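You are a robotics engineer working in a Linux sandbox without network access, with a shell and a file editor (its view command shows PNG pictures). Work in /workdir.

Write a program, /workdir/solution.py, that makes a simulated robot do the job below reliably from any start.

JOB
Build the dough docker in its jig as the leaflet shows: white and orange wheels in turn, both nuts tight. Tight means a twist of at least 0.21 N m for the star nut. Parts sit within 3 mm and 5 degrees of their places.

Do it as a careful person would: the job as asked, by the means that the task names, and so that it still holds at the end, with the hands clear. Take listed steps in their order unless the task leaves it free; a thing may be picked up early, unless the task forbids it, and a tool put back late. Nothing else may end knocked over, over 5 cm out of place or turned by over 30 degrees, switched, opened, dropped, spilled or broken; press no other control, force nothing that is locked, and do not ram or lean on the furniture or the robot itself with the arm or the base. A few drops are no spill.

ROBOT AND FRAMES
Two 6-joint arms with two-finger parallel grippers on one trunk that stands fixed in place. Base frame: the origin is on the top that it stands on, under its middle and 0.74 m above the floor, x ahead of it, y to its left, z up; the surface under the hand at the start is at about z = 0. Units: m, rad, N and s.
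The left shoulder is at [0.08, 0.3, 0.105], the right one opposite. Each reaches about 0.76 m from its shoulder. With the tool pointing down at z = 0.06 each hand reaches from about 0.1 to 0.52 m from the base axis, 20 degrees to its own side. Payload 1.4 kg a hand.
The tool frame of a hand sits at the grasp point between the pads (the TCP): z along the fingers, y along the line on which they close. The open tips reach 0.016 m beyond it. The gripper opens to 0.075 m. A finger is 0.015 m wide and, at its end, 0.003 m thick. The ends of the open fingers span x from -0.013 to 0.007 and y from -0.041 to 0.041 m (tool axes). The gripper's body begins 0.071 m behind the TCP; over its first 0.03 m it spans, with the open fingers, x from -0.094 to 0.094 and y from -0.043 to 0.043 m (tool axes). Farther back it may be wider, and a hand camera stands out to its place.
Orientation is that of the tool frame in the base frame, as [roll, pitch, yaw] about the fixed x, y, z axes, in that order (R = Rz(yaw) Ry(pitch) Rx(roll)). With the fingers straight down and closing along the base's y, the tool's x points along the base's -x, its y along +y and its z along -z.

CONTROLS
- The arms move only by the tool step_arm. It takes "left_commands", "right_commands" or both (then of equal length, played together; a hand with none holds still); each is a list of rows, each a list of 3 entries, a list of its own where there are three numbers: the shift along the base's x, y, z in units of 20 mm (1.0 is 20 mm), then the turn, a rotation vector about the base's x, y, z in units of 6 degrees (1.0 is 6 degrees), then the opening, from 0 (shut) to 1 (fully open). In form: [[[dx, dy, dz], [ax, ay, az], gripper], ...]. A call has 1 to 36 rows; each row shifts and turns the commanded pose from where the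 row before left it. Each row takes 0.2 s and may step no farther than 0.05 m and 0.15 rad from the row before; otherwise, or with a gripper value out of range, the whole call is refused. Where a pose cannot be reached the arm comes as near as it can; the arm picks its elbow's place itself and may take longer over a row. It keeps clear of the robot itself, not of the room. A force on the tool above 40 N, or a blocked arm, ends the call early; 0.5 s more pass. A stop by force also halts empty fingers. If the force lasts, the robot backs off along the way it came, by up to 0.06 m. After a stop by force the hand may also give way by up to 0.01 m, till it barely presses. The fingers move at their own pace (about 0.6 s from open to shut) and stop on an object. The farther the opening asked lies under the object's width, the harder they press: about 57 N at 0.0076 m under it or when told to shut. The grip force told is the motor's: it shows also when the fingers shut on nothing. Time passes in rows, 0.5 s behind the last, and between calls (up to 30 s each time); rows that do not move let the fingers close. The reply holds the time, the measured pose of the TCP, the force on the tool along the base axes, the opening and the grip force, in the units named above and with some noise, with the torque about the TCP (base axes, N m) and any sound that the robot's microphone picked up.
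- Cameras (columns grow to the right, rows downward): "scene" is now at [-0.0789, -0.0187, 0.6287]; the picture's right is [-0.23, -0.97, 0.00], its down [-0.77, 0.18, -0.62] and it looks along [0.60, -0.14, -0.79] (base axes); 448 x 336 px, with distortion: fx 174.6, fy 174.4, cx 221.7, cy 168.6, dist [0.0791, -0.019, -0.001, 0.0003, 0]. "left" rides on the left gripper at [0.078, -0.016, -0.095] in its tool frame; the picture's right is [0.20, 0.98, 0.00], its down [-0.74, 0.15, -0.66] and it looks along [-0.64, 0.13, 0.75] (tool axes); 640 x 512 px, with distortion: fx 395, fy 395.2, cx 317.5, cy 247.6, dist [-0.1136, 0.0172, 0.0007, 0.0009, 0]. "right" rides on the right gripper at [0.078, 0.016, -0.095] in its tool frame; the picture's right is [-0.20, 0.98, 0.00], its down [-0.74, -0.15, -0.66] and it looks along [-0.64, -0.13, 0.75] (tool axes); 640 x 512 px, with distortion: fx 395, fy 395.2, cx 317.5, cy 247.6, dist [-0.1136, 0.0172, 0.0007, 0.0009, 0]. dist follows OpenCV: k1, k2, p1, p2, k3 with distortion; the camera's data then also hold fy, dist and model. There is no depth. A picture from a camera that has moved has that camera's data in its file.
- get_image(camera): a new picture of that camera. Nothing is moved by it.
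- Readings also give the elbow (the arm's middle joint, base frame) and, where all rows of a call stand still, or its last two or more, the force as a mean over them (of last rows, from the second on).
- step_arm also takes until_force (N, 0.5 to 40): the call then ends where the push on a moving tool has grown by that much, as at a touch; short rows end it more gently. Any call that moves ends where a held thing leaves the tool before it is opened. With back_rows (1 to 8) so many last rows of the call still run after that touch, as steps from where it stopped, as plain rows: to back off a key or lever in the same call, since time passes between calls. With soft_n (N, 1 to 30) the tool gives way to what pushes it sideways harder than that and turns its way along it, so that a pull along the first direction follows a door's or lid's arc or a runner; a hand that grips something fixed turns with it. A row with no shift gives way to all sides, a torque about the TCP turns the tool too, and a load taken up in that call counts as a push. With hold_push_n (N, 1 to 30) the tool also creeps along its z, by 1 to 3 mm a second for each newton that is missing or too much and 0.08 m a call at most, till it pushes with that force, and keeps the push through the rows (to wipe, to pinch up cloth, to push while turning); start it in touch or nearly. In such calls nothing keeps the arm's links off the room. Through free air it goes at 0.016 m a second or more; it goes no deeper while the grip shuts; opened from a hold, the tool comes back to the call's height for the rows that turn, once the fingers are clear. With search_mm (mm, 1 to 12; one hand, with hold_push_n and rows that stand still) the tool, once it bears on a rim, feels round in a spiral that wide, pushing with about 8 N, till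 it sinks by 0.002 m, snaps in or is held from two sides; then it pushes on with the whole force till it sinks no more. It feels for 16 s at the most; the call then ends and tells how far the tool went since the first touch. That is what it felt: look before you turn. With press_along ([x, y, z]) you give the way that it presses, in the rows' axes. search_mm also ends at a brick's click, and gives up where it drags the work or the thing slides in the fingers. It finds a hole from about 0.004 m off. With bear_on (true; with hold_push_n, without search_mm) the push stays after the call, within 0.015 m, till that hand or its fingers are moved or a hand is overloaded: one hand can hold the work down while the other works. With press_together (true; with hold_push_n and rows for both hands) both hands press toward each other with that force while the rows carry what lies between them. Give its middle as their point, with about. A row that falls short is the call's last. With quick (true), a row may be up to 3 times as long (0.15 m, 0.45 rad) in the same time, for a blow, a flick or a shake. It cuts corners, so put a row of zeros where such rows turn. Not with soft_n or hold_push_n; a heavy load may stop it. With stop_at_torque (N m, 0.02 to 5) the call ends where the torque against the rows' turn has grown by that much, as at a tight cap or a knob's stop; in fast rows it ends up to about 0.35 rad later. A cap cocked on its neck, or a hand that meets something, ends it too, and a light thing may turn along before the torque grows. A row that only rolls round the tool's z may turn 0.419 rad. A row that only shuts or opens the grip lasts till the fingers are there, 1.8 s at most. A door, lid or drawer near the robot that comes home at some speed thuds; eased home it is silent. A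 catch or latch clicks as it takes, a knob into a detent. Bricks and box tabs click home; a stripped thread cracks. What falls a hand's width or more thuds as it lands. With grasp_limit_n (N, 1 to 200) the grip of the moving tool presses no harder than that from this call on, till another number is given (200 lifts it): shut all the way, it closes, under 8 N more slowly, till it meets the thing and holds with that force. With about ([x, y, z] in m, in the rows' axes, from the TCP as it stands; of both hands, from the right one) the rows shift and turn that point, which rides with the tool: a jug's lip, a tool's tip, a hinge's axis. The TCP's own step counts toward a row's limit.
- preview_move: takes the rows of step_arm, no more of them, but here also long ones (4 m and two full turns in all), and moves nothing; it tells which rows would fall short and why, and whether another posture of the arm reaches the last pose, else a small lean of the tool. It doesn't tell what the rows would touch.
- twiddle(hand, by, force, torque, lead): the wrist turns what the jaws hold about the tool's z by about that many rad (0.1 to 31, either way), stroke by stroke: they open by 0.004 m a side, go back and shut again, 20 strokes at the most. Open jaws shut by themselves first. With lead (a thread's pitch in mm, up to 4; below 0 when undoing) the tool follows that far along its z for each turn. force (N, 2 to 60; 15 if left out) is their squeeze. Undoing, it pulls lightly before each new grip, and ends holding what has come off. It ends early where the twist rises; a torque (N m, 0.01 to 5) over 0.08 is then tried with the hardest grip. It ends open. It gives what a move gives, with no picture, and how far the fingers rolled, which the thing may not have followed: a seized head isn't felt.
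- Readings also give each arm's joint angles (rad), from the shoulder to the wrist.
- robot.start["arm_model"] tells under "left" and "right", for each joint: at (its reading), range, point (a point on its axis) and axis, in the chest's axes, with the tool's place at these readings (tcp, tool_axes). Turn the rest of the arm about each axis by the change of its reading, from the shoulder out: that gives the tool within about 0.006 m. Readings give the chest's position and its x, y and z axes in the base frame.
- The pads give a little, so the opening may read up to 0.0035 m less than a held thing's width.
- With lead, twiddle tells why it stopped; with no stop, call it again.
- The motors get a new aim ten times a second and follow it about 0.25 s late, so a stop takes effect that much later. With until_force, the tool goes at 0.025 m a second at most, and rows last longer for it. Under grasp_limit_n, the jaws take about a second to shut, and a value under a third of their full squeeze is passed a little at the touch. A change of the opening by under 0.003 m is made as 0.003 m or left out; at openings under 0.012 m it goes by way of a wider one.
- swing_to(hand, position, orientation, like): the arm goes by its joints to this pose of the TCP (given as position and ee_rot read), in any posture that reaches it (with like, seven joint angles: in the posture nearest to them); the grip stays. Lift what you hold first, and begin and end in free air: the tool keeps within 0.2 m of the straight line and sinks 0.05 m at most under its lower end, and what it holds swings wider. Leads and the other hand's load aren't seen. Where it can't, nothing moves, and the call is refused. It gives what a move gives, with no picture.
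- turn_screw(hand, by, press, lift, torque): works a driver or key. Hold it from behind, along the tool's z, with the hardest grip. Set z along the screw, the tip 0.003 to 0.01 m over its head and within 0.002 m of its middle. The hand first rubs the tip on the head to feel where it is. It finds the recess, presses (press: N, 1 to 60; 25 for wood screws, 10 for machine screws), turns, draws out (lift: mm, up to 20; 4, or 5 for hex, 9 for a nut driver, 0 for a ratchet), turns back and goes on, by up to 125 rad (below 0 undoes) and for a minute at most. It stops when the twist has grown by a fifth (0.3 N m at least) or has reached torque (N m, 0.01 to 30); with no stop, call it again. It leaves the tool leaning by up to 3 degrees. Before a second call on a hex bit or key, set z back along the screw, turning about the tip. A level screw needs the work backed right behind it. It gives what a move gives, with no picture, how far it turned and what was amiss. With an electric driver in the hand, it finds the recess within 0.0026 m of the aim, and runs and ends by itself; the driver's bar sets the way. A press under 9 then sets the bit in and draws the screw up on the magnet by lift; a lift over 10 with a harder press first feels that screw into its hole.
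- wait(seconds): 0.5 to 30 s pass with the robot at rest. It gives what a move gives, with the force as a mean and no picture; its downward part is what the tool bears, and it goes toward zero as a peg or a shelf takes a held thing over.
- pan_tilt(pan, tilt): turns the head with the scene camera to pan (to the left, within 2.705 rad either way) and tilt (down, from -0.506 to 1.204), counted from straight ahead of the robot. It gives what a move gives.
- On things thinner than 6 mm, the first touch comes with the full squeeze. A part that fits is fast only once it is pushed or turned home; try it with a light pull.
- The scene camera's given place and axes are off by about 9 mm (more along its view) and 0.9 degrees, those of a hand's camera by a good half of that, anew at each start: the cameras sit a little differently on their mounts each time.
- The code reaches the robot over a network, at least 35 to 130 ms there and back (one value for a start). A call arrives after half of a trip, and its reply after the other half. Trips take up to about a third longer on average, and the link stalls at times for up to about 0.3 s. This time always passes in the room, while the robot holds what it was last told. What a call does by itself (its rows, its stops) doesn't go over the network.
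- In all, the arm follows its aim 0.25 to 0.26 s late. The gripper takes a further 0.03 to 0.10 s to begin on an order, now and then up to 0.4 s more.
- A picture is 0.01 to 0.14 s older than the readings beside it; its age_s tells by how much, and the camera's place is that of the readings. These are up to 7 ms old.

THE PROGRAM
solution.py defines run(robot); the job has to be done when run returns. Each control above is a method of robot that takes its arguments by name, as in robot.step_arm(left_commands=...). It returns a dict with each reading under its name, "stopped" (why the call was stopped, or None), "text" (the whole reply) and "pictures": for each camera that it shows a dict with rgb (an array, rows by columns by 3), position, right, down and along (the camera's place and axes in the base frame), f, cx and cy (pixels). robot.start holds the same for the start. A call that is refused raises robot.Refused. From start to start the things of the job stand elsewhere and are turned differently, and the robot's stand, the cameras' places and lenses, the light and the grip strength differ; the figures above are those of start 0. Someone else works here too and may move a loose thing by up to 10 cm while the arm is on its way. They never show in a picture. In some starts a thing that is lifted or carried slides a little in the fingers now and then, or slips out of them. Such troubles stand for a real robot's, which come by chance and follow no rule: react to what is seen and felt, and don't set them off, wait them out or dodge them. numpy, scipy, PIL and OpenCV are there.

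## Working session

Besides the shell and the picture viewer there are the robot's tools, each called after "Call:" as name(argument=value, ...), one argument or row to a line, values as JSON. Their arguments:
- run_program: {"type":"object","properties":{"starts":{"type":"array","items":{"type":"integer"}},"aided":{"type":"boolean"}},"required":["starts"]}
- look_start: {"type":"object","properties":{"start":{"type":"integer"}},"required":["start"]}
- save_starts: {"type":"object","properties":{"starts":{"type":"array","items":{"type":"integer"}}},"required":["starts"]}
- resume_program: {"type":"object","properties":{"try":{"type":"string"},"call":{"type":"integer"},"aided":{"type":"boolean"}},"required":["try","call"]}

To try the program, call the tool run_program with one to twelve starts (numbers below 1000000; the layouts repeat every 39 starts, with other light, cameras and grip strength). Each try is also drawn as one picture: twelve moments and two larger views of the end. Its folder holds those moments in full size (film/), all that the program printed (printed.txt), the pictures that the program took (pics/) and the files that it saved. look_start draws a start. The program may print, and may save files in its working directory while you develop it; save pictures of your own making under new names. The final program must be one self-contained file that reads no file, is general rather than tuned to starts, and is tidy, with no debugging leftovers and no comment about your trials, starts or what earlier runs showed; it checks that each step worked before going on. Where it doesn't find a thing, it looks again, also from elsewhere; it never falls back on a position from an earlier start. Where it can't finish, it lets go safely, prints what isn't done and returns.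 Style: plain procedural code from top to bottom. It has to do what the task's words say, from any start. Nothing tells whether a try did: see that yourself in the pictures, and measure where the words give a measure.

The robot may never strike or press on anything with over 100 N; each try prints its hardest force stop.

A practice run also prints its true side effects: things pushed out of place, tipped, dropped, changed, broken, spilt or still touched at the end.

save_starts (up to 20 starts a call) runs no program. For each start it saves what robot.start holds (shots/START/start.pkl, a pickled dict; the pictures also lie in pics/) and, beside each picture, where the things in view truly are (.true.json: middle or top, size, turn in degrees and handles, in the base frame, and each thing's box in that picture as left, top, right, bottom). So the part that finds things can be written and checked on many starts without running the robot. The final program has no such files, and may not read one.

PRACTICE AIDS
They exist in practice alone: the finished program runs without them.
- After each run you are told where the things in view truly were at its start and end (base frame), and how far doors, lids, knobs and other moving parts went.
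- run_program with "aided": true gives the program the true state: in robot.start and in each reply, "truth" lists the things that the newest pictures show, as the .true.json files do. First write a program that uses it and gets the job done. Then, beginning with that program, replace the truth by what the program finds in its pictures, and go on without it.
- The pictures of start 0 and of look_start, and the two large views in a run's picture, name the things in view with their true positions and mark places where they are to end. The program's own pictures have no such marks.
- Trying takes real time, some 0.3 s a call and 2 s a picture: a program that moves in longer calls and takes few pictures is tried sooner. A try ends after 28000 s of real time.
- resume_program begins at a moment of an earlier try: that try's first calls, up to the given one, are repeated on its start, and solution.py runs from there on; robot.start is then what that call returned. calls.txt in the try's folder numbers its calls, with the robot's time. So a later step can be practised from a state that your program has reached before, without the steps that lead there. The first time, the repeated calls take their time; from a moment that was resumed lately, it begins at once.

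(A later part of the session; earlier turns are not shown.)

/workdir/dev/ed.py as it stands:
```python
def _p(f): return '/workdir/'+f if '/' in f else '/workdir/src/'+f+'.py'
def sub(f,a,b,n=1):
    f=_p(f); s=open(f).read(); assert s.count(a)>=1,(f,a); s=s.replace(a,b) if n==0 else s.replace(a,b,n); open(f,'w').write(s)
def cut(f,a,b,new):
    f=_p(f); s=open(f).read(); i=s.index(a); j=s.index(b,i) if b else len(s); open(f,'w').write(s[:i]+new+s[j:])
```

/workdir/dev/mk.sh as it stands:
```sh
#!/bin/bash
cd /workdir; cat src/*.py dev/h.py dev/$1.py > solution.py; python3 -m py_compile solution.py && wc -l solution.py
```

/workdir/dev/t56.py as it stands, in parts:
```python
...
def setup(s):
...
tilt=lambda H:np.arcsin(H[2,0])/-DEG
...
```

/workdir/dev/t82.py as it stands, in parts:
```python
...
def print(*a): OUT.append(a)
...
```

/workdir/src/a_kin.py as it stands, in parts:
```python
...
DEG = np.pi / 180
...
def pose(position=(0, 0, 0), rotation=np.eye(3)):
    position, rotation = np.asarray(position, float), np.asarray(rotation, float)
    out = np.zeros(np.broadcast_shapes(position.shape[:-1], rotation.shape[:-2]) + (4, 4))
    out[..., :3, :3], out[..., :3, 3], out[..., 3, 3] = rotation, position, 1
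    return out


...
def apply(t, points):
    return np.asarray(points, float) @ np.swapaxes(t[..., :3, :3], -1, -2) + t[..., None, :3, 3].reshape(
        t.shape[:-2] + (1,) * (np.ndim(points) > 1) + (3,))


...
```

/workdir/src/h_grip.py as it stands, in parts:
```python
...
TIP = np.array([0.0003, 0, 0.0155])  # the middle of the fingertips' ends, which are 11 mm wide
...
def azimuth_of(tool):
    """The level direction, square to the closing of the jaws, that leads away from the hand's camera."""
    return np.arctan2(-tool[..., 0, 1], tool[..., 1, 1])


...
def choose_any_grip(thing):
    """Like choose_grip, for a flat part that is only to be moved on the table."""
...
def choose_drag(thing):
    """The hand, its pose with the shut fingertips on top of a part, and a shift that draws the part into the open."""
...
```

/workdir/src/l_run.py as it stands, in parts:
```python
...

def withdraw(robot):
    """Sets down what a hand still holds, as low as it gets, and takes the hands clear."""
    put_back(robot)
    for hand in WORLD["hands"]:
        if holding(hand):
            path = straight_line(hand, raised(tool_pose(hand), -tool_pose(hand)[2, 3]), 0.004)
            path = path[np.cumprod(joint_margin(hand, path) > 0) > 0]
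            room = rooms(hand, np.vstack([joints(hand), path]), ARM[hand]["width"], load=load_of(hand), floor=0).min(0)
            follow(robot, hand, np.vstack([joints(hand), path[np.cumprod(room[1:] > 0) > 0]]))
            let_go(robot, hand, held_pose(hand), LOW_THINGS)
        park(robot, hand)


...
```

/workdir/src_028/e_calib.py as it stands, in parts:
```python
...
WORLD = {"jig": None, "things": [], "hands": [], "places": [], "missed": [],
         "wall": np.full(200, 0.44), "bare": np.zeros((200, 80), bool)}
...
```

```bash
cd /workdir && cat src/j_seat.py src/k_nut.py; cat dev/t84.py; sed -n 1,40p dev/t56.py
```

```text
# ---------------------------------------------------------------- putting parts in their places

BOLT_TIP = 0.15 * Z
NUT_CATCHES = 0.0077  # how far over its seat a nut sinks onto the thread


def seat_bolt(robot, hand, seat):
    """Leans the bolt so that a corner of its head dips into the pocket, slides that corner home and rights the bolt."""
    bolt, pocket = ARM[hand]["held"], seat
    corner = square(0, 0, np.sqrt(2))

    def leaning(shift, height, lean):
        return carrying(hand, pocket @ pose(shift * corner + height * Z, rotmat(lean * DEG * np.cross(Z, corner))))

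    def head():
        return difference(pocket, held_pose(hand))[:3]

    margin, room = columns(hand, leaning(0, 0, 9), [[0, 0.016]], 0.008, [bolt])
    corner = corner[strain(margin.min(1), room.min(1)).argmin()]
    print("corner", apply(bolt["in hand"], corner) - bolt["in hand"][:3, 3], margin.min(1), room.min(1) * 1000)  # DEV
    for start in (-0.0035, -0.005, -0.002, -0.0035, -0.0065):
        slide(robot, hand, leaning(start, 0.016, 8), 0.004, free=True)
        view = look(robot, hand)
        if not locate_in_hand(view):
            return False
        spread = np.diag([0.001] * 3 + [0.004] * 3)
        jig = refine(view, SHAPES["jig"], WORLD["jig"], WORLD["jig"], spread, in_the_way(view, ["jig"]), 5)
        if jig and jig["score"] > 0.6:
            pocket = pose(apply(jig["pose"] @ inverse(WORLD["jig"]), seat[:3, 3]), seat[:3, :3])
        print("pocket", jig and jig["score"], mm(seat, pocket))  # DEV
        point = bolt["in hand"][:3, 3]
        settle(robot, hand, leaning(start, 0.0115, 8), point, (0.7, 0.7, 1), 3)
        print("  over", head() * 1000, corner)  # DEV
        slide(robot, hand, leaning(start, 0.0075, 8), 0.002)
        print("  touch", head() * 1000, feel(hand))  # DEV
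        for push in (0.8, 1.4, 2.0, 2.8):
            if head()[2] < 0.005 or head() @ corner > 0.004 or not holding(hand):
                break
            way = pocket[:3, :3] @ (0.005 * corner - head() * [1, 1, 0])
            press(robot, hand, leaning(0.001, head()[2] - 0.0005, 8), point, push * way / np.linalg.norm(way) - 2 * Z)
            print("  pushed", push, head() * 1000, feel(hand))  # DEV
        if not holding(hand):
            return False
        if head()[2] < 0.0065:
            press(robot, hand, leaning(0, 0, 0), point, -2 * Z)
            print("bolt in", mm(pocket, held_pose(hand)), feel(hand))  # DEV
            if head()[2] < 0.003 and np.linalg.norm(head()[:2]) < 0.004:
                return holding(hand)
        lift(robot, hand, 0.014 - head()[2])
    return False


def sight_line(view, bolt, radius):
    """A list of the camera's place and the direction in which it sees a bolt's tip; empty if it does not."""
    fit, eye = fit_thread(view, bolt, radius), view["camera"][:3, 3]
    ray = fit and apply(fit["pose"], BOLT_TIP) - eye
    return [(eye, ray / np.linalg.norm(ray))] if fit else []


def meeting_point(lines, guess, spread):
    """The point nearest to lines of sight and to a guess, which is good to `spread` along x, y and z."""
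    normal, pull = np.diag(np.array(spread) ** -2.0), np.zeros(3)
    for eye, ray in lines:
        across = (np.eye(3) - np.outer(ray, ray)) / 0.0004 ** 2
        normal, pull = normal + across, pull + across @ (eye - guess)
    return guess + np.linalg.solve(normal, pull)


def tip_of(bolt):
    return apply(bolt["pose"], BOLT_TIP)


def set_tip(bolt, tip):
    """Leans a bolt in its pocket so that its tip is at this point."""
    lean = rotmat(np.cross(Z, tip - bolt["seat"][:3, 3]) / BOLT_TIP[2])
    bolt["pose"] = pose(tip - lean @ BOLT_TIP, lean)


def bolts_for(kind, seat):
    """The seated bolts that pass through a part at this seat, the near one first."""
    bolts = [bolt for bolt in seated("bolt") if gap(bolt["seat"], seat) < (0.035 if kind == "side arm" else 0.015)]
    return sorted(bolts, key=lambda bolt: bolt["seat"][0, 3])


def over(seat, bolt, tip, height, pitch=0.0):
    """The pose of a part that has the hole for this bolt at a height over a tip, and its far end raised by `pitch`."""
    hole = (bolt["seat"][:3, 3] - seat[:3, 3]) * [1, 1, 0]
    return pose(tip + height * Z, rotmat(-pitch * DEG * WORLD["jig"][:3, 1])) @ pose(-hole, seat[:3, :3])


def sight_tips(robot, hand, seat, bolts, spread):
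    """Finds the bolts' tips anew, from just over them or, if the held part hides one, from beside them."""
    lines, heading_axes = [[] for _ in bolts], turn(Z, azimuth_of(tool_pose(hand)))
    back = -0.025 * (ARM[hand]["held"]["kind"] == "handle")
    for offset in ((0, 0), (back, 0.028), (back, -0.028), (back + 0.02, 0.04), (back + 0.02, -0.04)):
        place = tip_of(bolts[0]) + heading_axes[:, :2] @ offset
        slide(robot, hand, carrying(hand, over(seat, bolts[0], place, 0.015)), 0.005, free=True)
        view = look(robot, hand)
        if not locate_in_hand(view):
            return False
        lines = [own or sight_line(view, bolt, 0.008) for bolt, own in zip(bolts, lines)]
        if all(lines):
            break
    print("tips", offset, [len(own) for own in lines], 1000 * np.array([meeting_point(own, tip_of(bolt), spread) - tip_of(bolt) for own, bolt in zip(lines, bolts)]).ravel())  # DEV
    for bolt, own in zip(bolts, lines):
        set_tip(bolt, meeting_point(own, tip_of(bolt), spread))
    return all(lines)


def peck(robot, hand, seat, bolt, aim, pitches):
    """Lowers one hole of the held part gently onto a bolt's tip and stands the bolt upright. True if the tip is in.

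    A bolt leans over at the least push and the part cannot slide on it, so nothing but the aim finds the hole.
    """
    hole = apply(inverse(seat), bolt["seat"][:3, 3]) * [1, 1, 0]
    point, tip = apply(ARM[hand]["held"]["in hand"], hole), tip_of(bolt) + aim
    home = apply(bolt["seat"], BOLT_TIP)

    def at(place, height, pitch):
        return carrying(hand, over(seat, bolt, place, height, pitch))

    def depth():
        return tip[2] - apply(tool_pose(hand), point)[2]

    slide(robot, hand, at(tip, 0.004, pitches[0]), 0.004, free=True)
    settle(robot, hand, at(tip, 0.003, pitches[0]), point, (0.6, 0.6, 1.2), 6)
    print("over", (apply(tool_pose(hand), point) - tip) * 1000, aim * 1000, aim_error(robot, hand, bolt, hole))  # DEV
    slide(robot, hand, at(tip, -0.0015, pitches[1]), 0.002)
    sink(robot, hand, point, 0.0045)
    print("pecked", (apply(tool_pose(hand), point) - tip) * 1000, feel(hand))  # DEV
    if np.linalg.norm((tip - home)[:2]) > 0.004:
        tip[:2] = home[:2]
        press(robot, hand, at(tip, -depth(), pitches[1]), point, -0.7 * Z)
        set_tip(bolt, tip - aim)
    if 0.002 < depth() < 0.005:
        slide(robot, hand, at(tip, -depth() - 0.001, pitches[1]), 0.002)
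        sink(robot, hand, point, 0.003)
        print("entered", (apply(tool_pose(hand), point) - tip) * 1000, feel(hand))  # DEV
    if depth() > (0.0035 if ARM[hand]["held"]["kind"] == "nut" else 0.005):
        return True
    set_tip(bolt, [*tip_of(bolt)[:2], np.clip(tip[2] - depth() + 0.0005, BOLT_TOP - 0.005, BOLT_TOP + 0.005)])
    return False


def take_down(robot, hand, seat, drop):
    """Takes the held part down its bolts to `drop` above its seat. Where it sticks, it is drawn back and rocked."""
    rocks = [(0, 0, 4), (0, 0, -4)] * (ARM[hand]["held"]["kind"] == "handle") + [(2, 0, 0), (-2, 0, 0), (0, 2, 0), (0, -2, 0)]
    lean = np.eye(4)
    while holding(hand):
        goal = max(held_pose(hand)[2, 3] - seat[2, 3] - 0.018, drop)
        slide(robot, hand, carrying(hand, raised(seat, goal) @ lean), 0.005)
        height = held_pose(hand)[2, 3] - seat[2, 3]
        if height > goal + 0.006:
            print("stuck", mm(seat, held_pose(hand)), feel(hand))  # DEV
            if not rocks:
                return False
            lean = pose(rotation=rotmat(np.multiply(rocks.pop(0), DEG)))
            slide(robot, hand, carrying(hand, raised(seat, height + 0.004) @ lean), 0.005)
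        elif goal == drop:
            print("down", mm(seat, held_pose(hand)), drop, feel(hand))  # DEV
            return True
    return False


def thread_on(robot, hand, seat, drop):
    """Sets a part on the tips of its bolts, the near one first, and takes it down them.

    The camera tells least about the distance to a tip. A miss tells the tip's height, and with it that distance;
    after further misses the aim is varied.
    """
    kind = ARM[hand]["held"]["kind"]
    bolts = bolts_for(kind, seat)
    aims = [[(0, 0), (0, 0), (2, 0), (-2, 0), (0, 2), (0, -2), (4, 0), (-4, 0)] for _ in bolts]
    pitches, spread = [(9, 9), (9, 4)] if len(bolts) == 2 else [(0, 0)], (0.001, 0.001, 0.001)
    while all(aims) and sight_tips(robot, hand, seat, bolts, spread):
        for bolt, own, pitch in zip(bolts, aims, pitches):
            if not peck(robot, hand, seat, bolt, turn(Z, azimuth_of(tool_pose(hand)))[:, :2] @ own[0] / 1000, pitch):
                own.pop(0)
                break
        else:
            if kind == "nut" or take_down(robot, hand, seat, drop):
                return holding(hand)
            aims = [own[1:] for own in aims]
        if not holding(hand):
            return False
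        lowest = apply(held_pose(hand), SHAPES[kind]["skin"])[:, 2].min()
        lift(robot, hand, BOLT_TOP + 0.01 - lowest)
        spread = (0.002, 0.002, 0.0005)
    return False


def mount_part(robot, hand, seat):
    """Carries the held part to its seat. True if it has let go of it there."""
    thing, choice = ARM[hand]["held"], choose_turn(hand, seat)
    if choice is None:
        return False
    kind, (seat, drop) = thing["kind"], choice
    if not travel(robot, hand, backward(hand, carrying(hand, raised(seat, entry_height(kind, seat) + 0.016)))):
        return False
    placed = holding(hand) and (seat_bolt(robot, hand, seat) if kind == "bolt" else thread_on(robot, hand, seat, drop))
    if placed:
        let_go(robot, hand, raised(seat, NUT_CATCHES * (kind == "nut")), BOLT_TOP)
    return placed


def views_of_stack(robot, hand, points, count):
    """Yields pictures of these points from different sides."""
    options, rays = postures_seeing(hand, points, 0.17, 0.27, 0.02), []
    if len(options):
        lines = points.mean(0) - (forward(hand, options) @ mount(hand))[:, :3, 3]
        lines /= np.linalg.norm(lines, axis=1)[:, None]
    for _ in range(count * (len(options) > 0)):
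        alike = np.max([np.abs(lines[:, 2] + 0.7)] + [np.abs(lines @ ray) for ray in rays], axis=0)
        best = (alike + 0.08 * np.linalg.norm(options - joints(hand), axis=1)).argmin()
        rays.append(lines[best])
        if travel(robot, hand, options[best]):
            yield look(robot, hand)


def find_tip(views, bolt):
    """Looks for the tip of a bolt that may lean far over in its pocket. True if two views agree on it."""
    home = apply(bolt["seat"], BOLT_TIP)
    for radius in (0.008, 0.025):
        set_tip(bolt, home)
        lines = [line for view in views for line in sight_line(view, bolt, radius)]
        for pair in combinations(lines, 2):
            tip = meeting_point(pair, home, (0.02, 0.02, 0.003))
            near = [(eye, ray) for eye, ray in lines if np.linalg.norm(np.cross(tip - eye, ray)) < 0.002]
            if len(near) > 1 and abs(tip[2] - home[2]) < 0.004 and np.linalg.norm(tip - home) < 0.03:
                doubt = 0.001 if np.linalg.norm(tip - home) < 0.003 else 0.008
                set_tip(bolt, meeting_point(near, home, (doubt, doubt, 0.002)))
                print("tip", len(views), radius, len(near), (tip_of(bolt) - home) * 1000)  # DEV
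                return True
    return False


def find_seated(view, thing, seat):
    """Whether a part is seen at its seat, or on its bolts' lean just beside it."""
    kind = thing["kind"]
    yaws = np.array(LOOKS[kind][2] if kind in ("wheel", "nut") else (-3, 0, 3)) * DEG
    fit = fit_near(view, kind, thing["colour"], thing["pose"], 0.008, yaws, standing(0.002, 0.03), in_the_way(view, [thing]))
    print("inspect", kind, fit and (round(float(fit["score"]), 2), mm(seat, fit["pose"])))  # DEV
    if fit and (np.abs(fit["pose"][:3, 3] - seat[:3, 3]) < [0.01, 0.01, 0.005]).all():
        thing["pose"] = fit["pose"]
        return True
    return False


def inspect(robot, hand, looks, thing=None, seat=None):
    """Finds where the bolts' tips are and tells whether a part is seen at this pose."""
    tips = [apply(bolt["seat"], BOLT_TIP) for bolt in seated("bolt")]
    unseen = [bolt for bolt in seated("bolt") if all(gap(nut["seat"], bolt["seat"]) > 0.01 for nut in seated("nut"))]
    seen, views = thing is None or thing["kind"] == "bolt", []
    middle = np.mean(tips, 0) - 0.01 * Z if seen else seat[:3, 3] + 0.015 * Z
    if not seen:
        thing["pose"] = spun(seat, (heading(thing["pose"]) - heading(seat)) * (thing["kind"] in ("wheel", "nut")))
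    for view in views_of_stack(robot, hand, np.vstack(tips + [middle + box((-0.025, 0.025), (-0.025, 0.025), [0])]), looks):
        views.append(view)
        seen = seen or find_seated(view, thing, seat)
        unseen = [bolt for bolt in unseen if not find_tip(views, bolt)]
        if seen and not unseen:
            break
    return seen and not any(thing is bolt for bolt in unseen)


# ---------------------------------------------------------------- tightening the nuts
# The wrist cannot point straight down at this height, so the tilted hand swings round the bolt.

STROKE, PITCH = 120 * DEG, 0.00125
TIGHT = 0.37  # N m over the wrist's own friction


def plan_strokes(nut):
    """The hand, its pose on the nut and the azimuth from which a stroke goes best."""
    azimuths, options = np.arange(36) * 10 * DEG, []
    for hand in WORLD["hands"]:
        for hold in holds_of([0], (22, 18, 26, 30), GRIPS["nut"]["spots"])[0]:
            tools = pose(nut["seat"][:3, 3], turn(Z, azimuths)) @ hold
            margin, room = columns(hand, tools, np.array([[0, NUT_CATCHES, 0.035]]), opening("nut"), [nut])
            cost = strain(margin.min(1), np.minimum(room.min(1) + 0.005, 0.008))
            cost = np.max([np.roll(cost, i) for i in range(13)], axis=0)
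            options.append((cost.min() + 0.02 * len(options), hand, hold, azimuths[cost.argmin()]))
    return min(options, key=lambda option: option[0])


def swing(robot, hand, hold, start, end, centre, sink=0.0):
    """Swings the hand round the vertical through a point. It gives the twist that is then felt, clockwise."""
    share = np.linspace(0, 1, int(abs(end - start) / 0.14) + 2)[1:]
    poses = pose(centre - np.outer(share, sink * Z), turn(Z, start + share * (end - start)))
    follow(robot, hand, backward(hand, poses @ hold))
    return ARM[hand]["reply"][hand + "_moment"][2]


def tighten(robot, nut, height):
    """Runs a nut down from this height over its seat with a grip that slips, then twists it tight with a firm one."""
    cost, hand, hold, first = plan_strokes(nut)
    centre, last = nut["seat"][:3, 3] + height * Z, first - STROKE
    print("strokes", cost, hand, first / DEG, np.arcsin(hold[2, 0]) / -DEG)  # DEV
    if not np.isfinite(cost):
        return False
    set_grip(robot, hand, 0.044)
    start = pose(centre, turn(Z, first)) @ hold
    if not travel(robot, hand, backward(hand, raised(start, 0.035 - height))) or not slide(robot, hand, start):
        return False
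    stops = np.linspace(first, last, 5)
    friction = np.mean([swing(robot, hand, hold, a, b, centre) for a, b in zip(stops, stops[1:])])
    azimuth, flat, stiff, tight = last, heading(nut["pose"]) + 30 * DEG, height == 0, False
    for _ in range(40):
        if stiff:
            nut["pose"][:3, 3] = centre
            fit = fit_near(look(robot, hand), "nut", "black", nut["pose"], 0.005, np.arange(0, 60, 10) * DEG,
                           standing(0.002, 0.02), [])
            print("nut", fit and (fit["score"], mm(nut["seat"], fit["pose"])))  # DEV
            flat = heading(fit["pose"]) + 30 * DEG if fit else flat
        aligned = first - (first - flat + 1e-6) % (60 * DEG)
        reset_command(robot, hand)
        swing(robot, hand, hold, azimuth, aligned, centre)
        if set_grip(robot, hand, 0, 200 if stiff else 14) < 0.02:
            break
        if stiff:
            for azimuth in np.arange(aligned, last, -4 * DEG)[1:]:
                twist = swing(robot, hand, hold, azimuth + 4 * DEG, azimuth, centre) - friction
                print("  firm %.0f %.2f" % (azimuth / DEG, twist), ARM[hand]["width"])  # DEV
                tight = twist > TIGHT
                if tight:
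                    break
        else:
            azimuth, twist = last, swing(robot, hand, hold, aligned, last, centre, 0.0015) - friction
            print("stroke %.2f" % twist, "%.2f" % friction, ARM[hand]["width"], ARM[hand]["reply"][hand + "_finger_force"])  # DEV
        set_grip(robot, hand, 0.044)
        if tight:
            break
        centre[2] = max(centre[2] - PITCH * (aligned - azimuth) / (2 * np.pi), nut["seat"][2, 3])
        flat, stiff = azimuth, twist > 0.12
    set_grip(robot, hand, 0.044)
    lift(robot, hand, 0.035)
    return tight and inspect(robot, hand, 6, nut, nut["seat"])
import sys; a=sys.argv; sys.argv=a[:1]
exec(open('/workdir/dev/t56.py').read())
setup(21); t=min([t for t in WORLD['things'] if t['kind']=='nut'],key=lambda t:np.linalg.norm(t['pose'][:2,3]-[.49,.01])); print(t['pose'][:2,3],heading(t['pose'])/DEG,WORLD['wall'][101],[ (o['kind'],o['pose'][:2,3]) for o in WORLD['things'] if gap(o['pose'],t['pose'])<0.15])
rng=np.random.default_rng(0); n=6000
for leanmax in (0,12,20):
  for h in HANDS:
    az=rng.uniform(-100,100,n)*DEG; tilt=rng.uniform(-10,45,n)*DEG; lean=rng.uniform(-1,1,n)*leanmax*DEG; off=rng.uniform(-.008,.008,n)
    P=t['pose'][:3,3]+np.c_[off*np.cos(az),off*np.sin(az),0*az+0.006]
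    T=pose(P,turn(Z,az)@turn(X,lean)@turn(Y,np.pi-tilt))@pose(-TIP)
    for w in (.042,.037):
        m,r=columns(h,T,np.array([[0,.015,.03]]),w,[t]); r=r.min(1); i=np.argsort(-r)[:2]
        print(leanmax,h,w,[f'room {r[k]*1000:.1f} m {m[k].min():.2f} az {az[k]/DEG:.0f} tilt {tilt[k]/DEG:.0f} lean {lean[k]/DEG:.0f} off {off[k]*1000:.0f}' for k in i])
exec(open('/workdir/dev/ld.py').read())
L=pickle.load(open('dev/layouts.pkl','rb')); RACK0=list(IN_RACK)
def setup(s):
    l=L[s]; WORLD['jig']=l['jig'].copy(); y=l['jig'][1,3]; y=min((-.07,.03,.33,.43),key=lambda v:abs(v-y)); y=-.07 if s in(16,22) else y; WORLD['jig'][:2,3]=.3735,y; T=WORLD['things']; T.clear(); WORLD['wall'][:]=0.7
    WORLD['wall'][int((y+1-.2)*100):int((y+1+.2)*100)]=max(l['leaf']['centre'][0]-.09,max([t['centre'][0]+.03 for t in l['things'] if t['name'] in('side arm','pin wheel','star nut') and abs(t['centre'][1]-y)<.22])) if l['leaf'] else .545
    WORLD['hands']=[h for h in HANDS if np.linalg.norm(WORLD['jig'][:3,3]-BASE[h])<.6]
    for h in HANDS: ARM[h]['motors']=PARKED[h]; ARM[h]['width']=.04; ARM[h]['held']=None
    B=sorted([t for t in l['things'] if t['name']=='long bolt'],key=lambda t:t['centre'][0]); R=pose([*B[0]['centre'][:2],0],turn(Z,(B[0]['yaw']+90)*DEG))@pose([.06,0,0])
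    T.append(dict(kind='rack',colour='wood',pose=R)); T+=[dict(x,pose=R@x['slot']) for x in RACK0]
    for t in l['things']:
        k={'side arm':'side arm','pin wheel':'wheel','star nut':'nut'}.get(t['name'])
        if k: T.append(dict(kind=k,colour=None,pose=pose([*t['centre'][:2],0],turn(Z,t['yaw']*DEG))))
    WORLD['places']=[w[:3,3] for _,w in placed_things()]; WORLD['bare']=area_between(WORLD['places']+[BASE[h] for h in WORLD['hands']],5)
tilt=lambda H:np.arcsin(H[2,0])/-DEG
def aside(t):
    c2,h2,hold2=choose_any_grip(t); p=t['pose'][:2,3].copy()
    if not np.isfinite(c2): return '[%s NOGRIP %.2f %.2f]'%(t['kind'][0],*p)
    sp=choose_spot(h2,t,hold2)
    if sp is not None: t['pose']=sp
    return '[%s%s%.0f/%.0f%s]'%(t['kind'][0],h2[0].upper(),tilt(hold2),c2,'' if sp is not None else 'NOSPOT')
if __name__=='__main__':
  for s in map(int,sys.argv[1:]):
    setup(s); out=[]; t0=time.time()
    for t in WORLD['things'][4:]:
        if cost_beside_stack(t)>AWKWARD: out.append(aside(t))
    for kind,col,x,z in STEPS:
        seat=WORLD['jig']@pose([x,0,z]); c=[t for t in WORLD['things'] if t['kind']==kind and 'seat' not in t]
        if not c: WORLD['things'].append(dict(kind=kind,pose=seat,seat=seat)); out.append('-'); continue
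        cost,h,hold,t=min([(*choose_grip(t,seat),t) for t in c[:2]],key=lambda o:o[0]); pre=''
        if cost>2*AWKWARD and 'slot' not in t: pre=aside(t); cost,h,hold=choose_grip(t,seat)
        if np.isfinite(cost):
            t['in hand']=inverse(hold); ARM[h]['held']=t; r=choose_turn(h,seat); ARM[h]['held']=None
            out.append(pre+'%s%s%.0f/%.0f'%(kind[0],h[0].upper(),tilt(hold),cost)+('d%.0f'%(r[1]*1000) if r[1] else ''))
        else: out.append(pre+'%s!!!(%.2f %.2f %.0f)'%(kind[0],*t['pose'][:2,3],heading(t['pose'])/DEG))
        t['pose']=seat; t['seat']=seat
    print(s,'%.2f'%WORLD['jig'][1,3],' '.join(out),'%.0fs'%(time.time()-t0),flush=True)
```

```bash
cd /workdir && cat > dev/t85.py <<'EOF'
import sys; a=sys.argv; sys.argv=a[:1]
exec(open('/workdir/dev/t56.py').read().split("if __name__")[0])
setup(21); t=min([t for t in WORLD['things'] if t['kind']=='nut'],key=lambda t:np.linalg.norm(t['pose'][:2,3]-[.49,.01]))
for i in range(4):
    t0=time.time(); c,h,hold=choose_any_grip(t); print('any',t['pose'][:2,3],c,h,'%.0fs'%(time.time()-t0))
    if np.isfinite(c): break
    t0=time.time(); c,h,tool,shift=choose_drag(t); print('drag',c,h,shift,h and (azimuth_of(tool)/DEG,tilt(tool),apply(tool,TIP)),'%.0fs'%(time.time()-t0))
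    if h is None: break
    t['pose']=pose(shift)@t['pose']
EOF
python3 dev/t85.py; cat dev/ld.py | head -20
```

```text
any [0.49 0.01] inf left 2s
drag 4.5410328897188315 right [ 0.02 -0.02  0.  ] (np.float64(75.0), np.float64(45.00000000000001), array([0.49, 0.01, 0.02])) 4s
any [ 0.51 -0.01] 2.945131484207387 right 1s
import sys,pickle,time,glob
for f in sorted(glob.glob('/workdir/src/*.py')): exec(compile(open(f).read(),f,'exec'))
np.set_printoptions(precision=2,suppress=True,linewidth=200)
def views(run):
    V=[]
    for h in HANDS: ARM[h].pop('table',None); ERRORS[h][:]=0
    for l in pickle.load(open(f'/workdir/runs/{run}/log.pkl','rb')):
        a=ARM[l['hand']]; a['slack']=l['slack']; a['width']=l['width']; v=make_view(l['hand'],l['pic']); v['log']=l; V.append(v)
    return V
def pic(run,call):
    p=pickle.load(open(f'/workdir/runs/{run}/p/%04d.pkl'%call,'rb')); h=p['hand']; a=ARM[h]; a['slack']=p['slack']; a['width']=p['width']; ERRORS[h][:]=p['errors']
    v=make_view(h,p['pic']); v['log']=p; return v
def calls_with_pics(run,a=0,b=99999): return [n for n in sorted(int(f[-8:-4]) for f in glob.glob(f'/workdir/runs/{run}/p/*.pkl')) if a<=n<=b]
def wr(n,im): cv2.imwrite(n,np.ascontiguousarray(im[:,:,::-1]))
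def grid(ims,c):
    ims=list(ims)
    while len(ims)%c: ims.append(np.zeros_like(ims[0]))
    return np.vstack([np.hstack(ims[i:i+c]) for i in range(0,len(ims),c)])
def overlay(rgb,fits,s=2):
    im=cv2.resize(rgb,None,fx=s,fy=s,interpolation=cv2.INTER_CUBIC)
```

```bash
cd /workdir && python3 - <<'EOF'
exec(open('dev/ed.py').read())
sub('l_run','''    withdraw(robot)
    if steps:''','''    try:
        withdraw(robot)
    except robot.Refused as refusal:
        print("The robot refused to take its hands clear:", refusal)
    if steps:''')
EOF
dev/mk.sh x_quick; cat src/e_calib.py | head -40; cp -r src src_029
```

```text
2127 solution.py


# ---------------------------------------------------------------- calibrating arms and cameras
# Every sighting of the jig or of a part that lies on the table tells something about the
# arms' errors. All of them are solved together with the jig's place by least squares.

VIEWS = []
WORLD = {"jig": None, "things": [], "hands": [], "places": [], "missed": [],
         "wall": np.full(200, 0.44), "bare": np.zeros((200, 80), bool)}
VIEW_SPREAD = np.array([0.09, 0.02, 0.02, 0.04, 0.04, 0.04]) * DEG  # of the joints, from one view to the next


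def add_sighting(view, fit):
    """Keeps a fit as a measurement in the camera's frame. Of a part, only its height and lean are known."""
    covariance = np.linalg.inv(fit["information"] + np.eye(6))
    ray = np.r_[apply(inverse(fit["pose"]), view["camera"][:3, 3]), 0, 0, 0]
    doubt = np.array([0.3, 0.3, 0.25, 1.5, 1.5, 0.7] if fit["kind"] == "jig" else [1e3, 1e3, 0.25, 15, 15, 1e3]) / 1000
    doubt = np.diag(doubt ** 2) + np.outer(ray, ray) * 0.002 ** 2 * (fit["kind"] != "jig")
    view["sightings"].append({"of jig": fit["kind"] == "jig", "seen": inverse(view["camera"]) @ fit["pose"],
                              "offset": covariance @ fit["pull"],
                              "whiten": np.linalg.cholesky(np.linalg.inv(covariance + doubt)).T})
    if not any(view is other for other in VIEWS):
        VIEWS.append(view)


def levelled(where, height=0.0):
    return pose([*where[:2, 3], height], turn(Z, np.arctan2(where[1, 0], where[0, 0])))


def effect(where, axes, pivots):
    """How turning about these axes moves a thing, as columns of six numbers in its own axes."""
    return np.c_[np.cross(axes, where[:3, 3] - pivots) @ where[:3, :3], axes @ where[:3, :3]].T


def effect_of_nudge(where, frame):
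    return np.c_[np.r_[where[:3, :3].T @ frame[:3, :3], np.zeros((3, 3))], effect(where, frame[:3, :3].T, frame[:3, 3])]


def weighed(slope, values):
    """Whitened values, less the part that the joints' scatter explains."""
```

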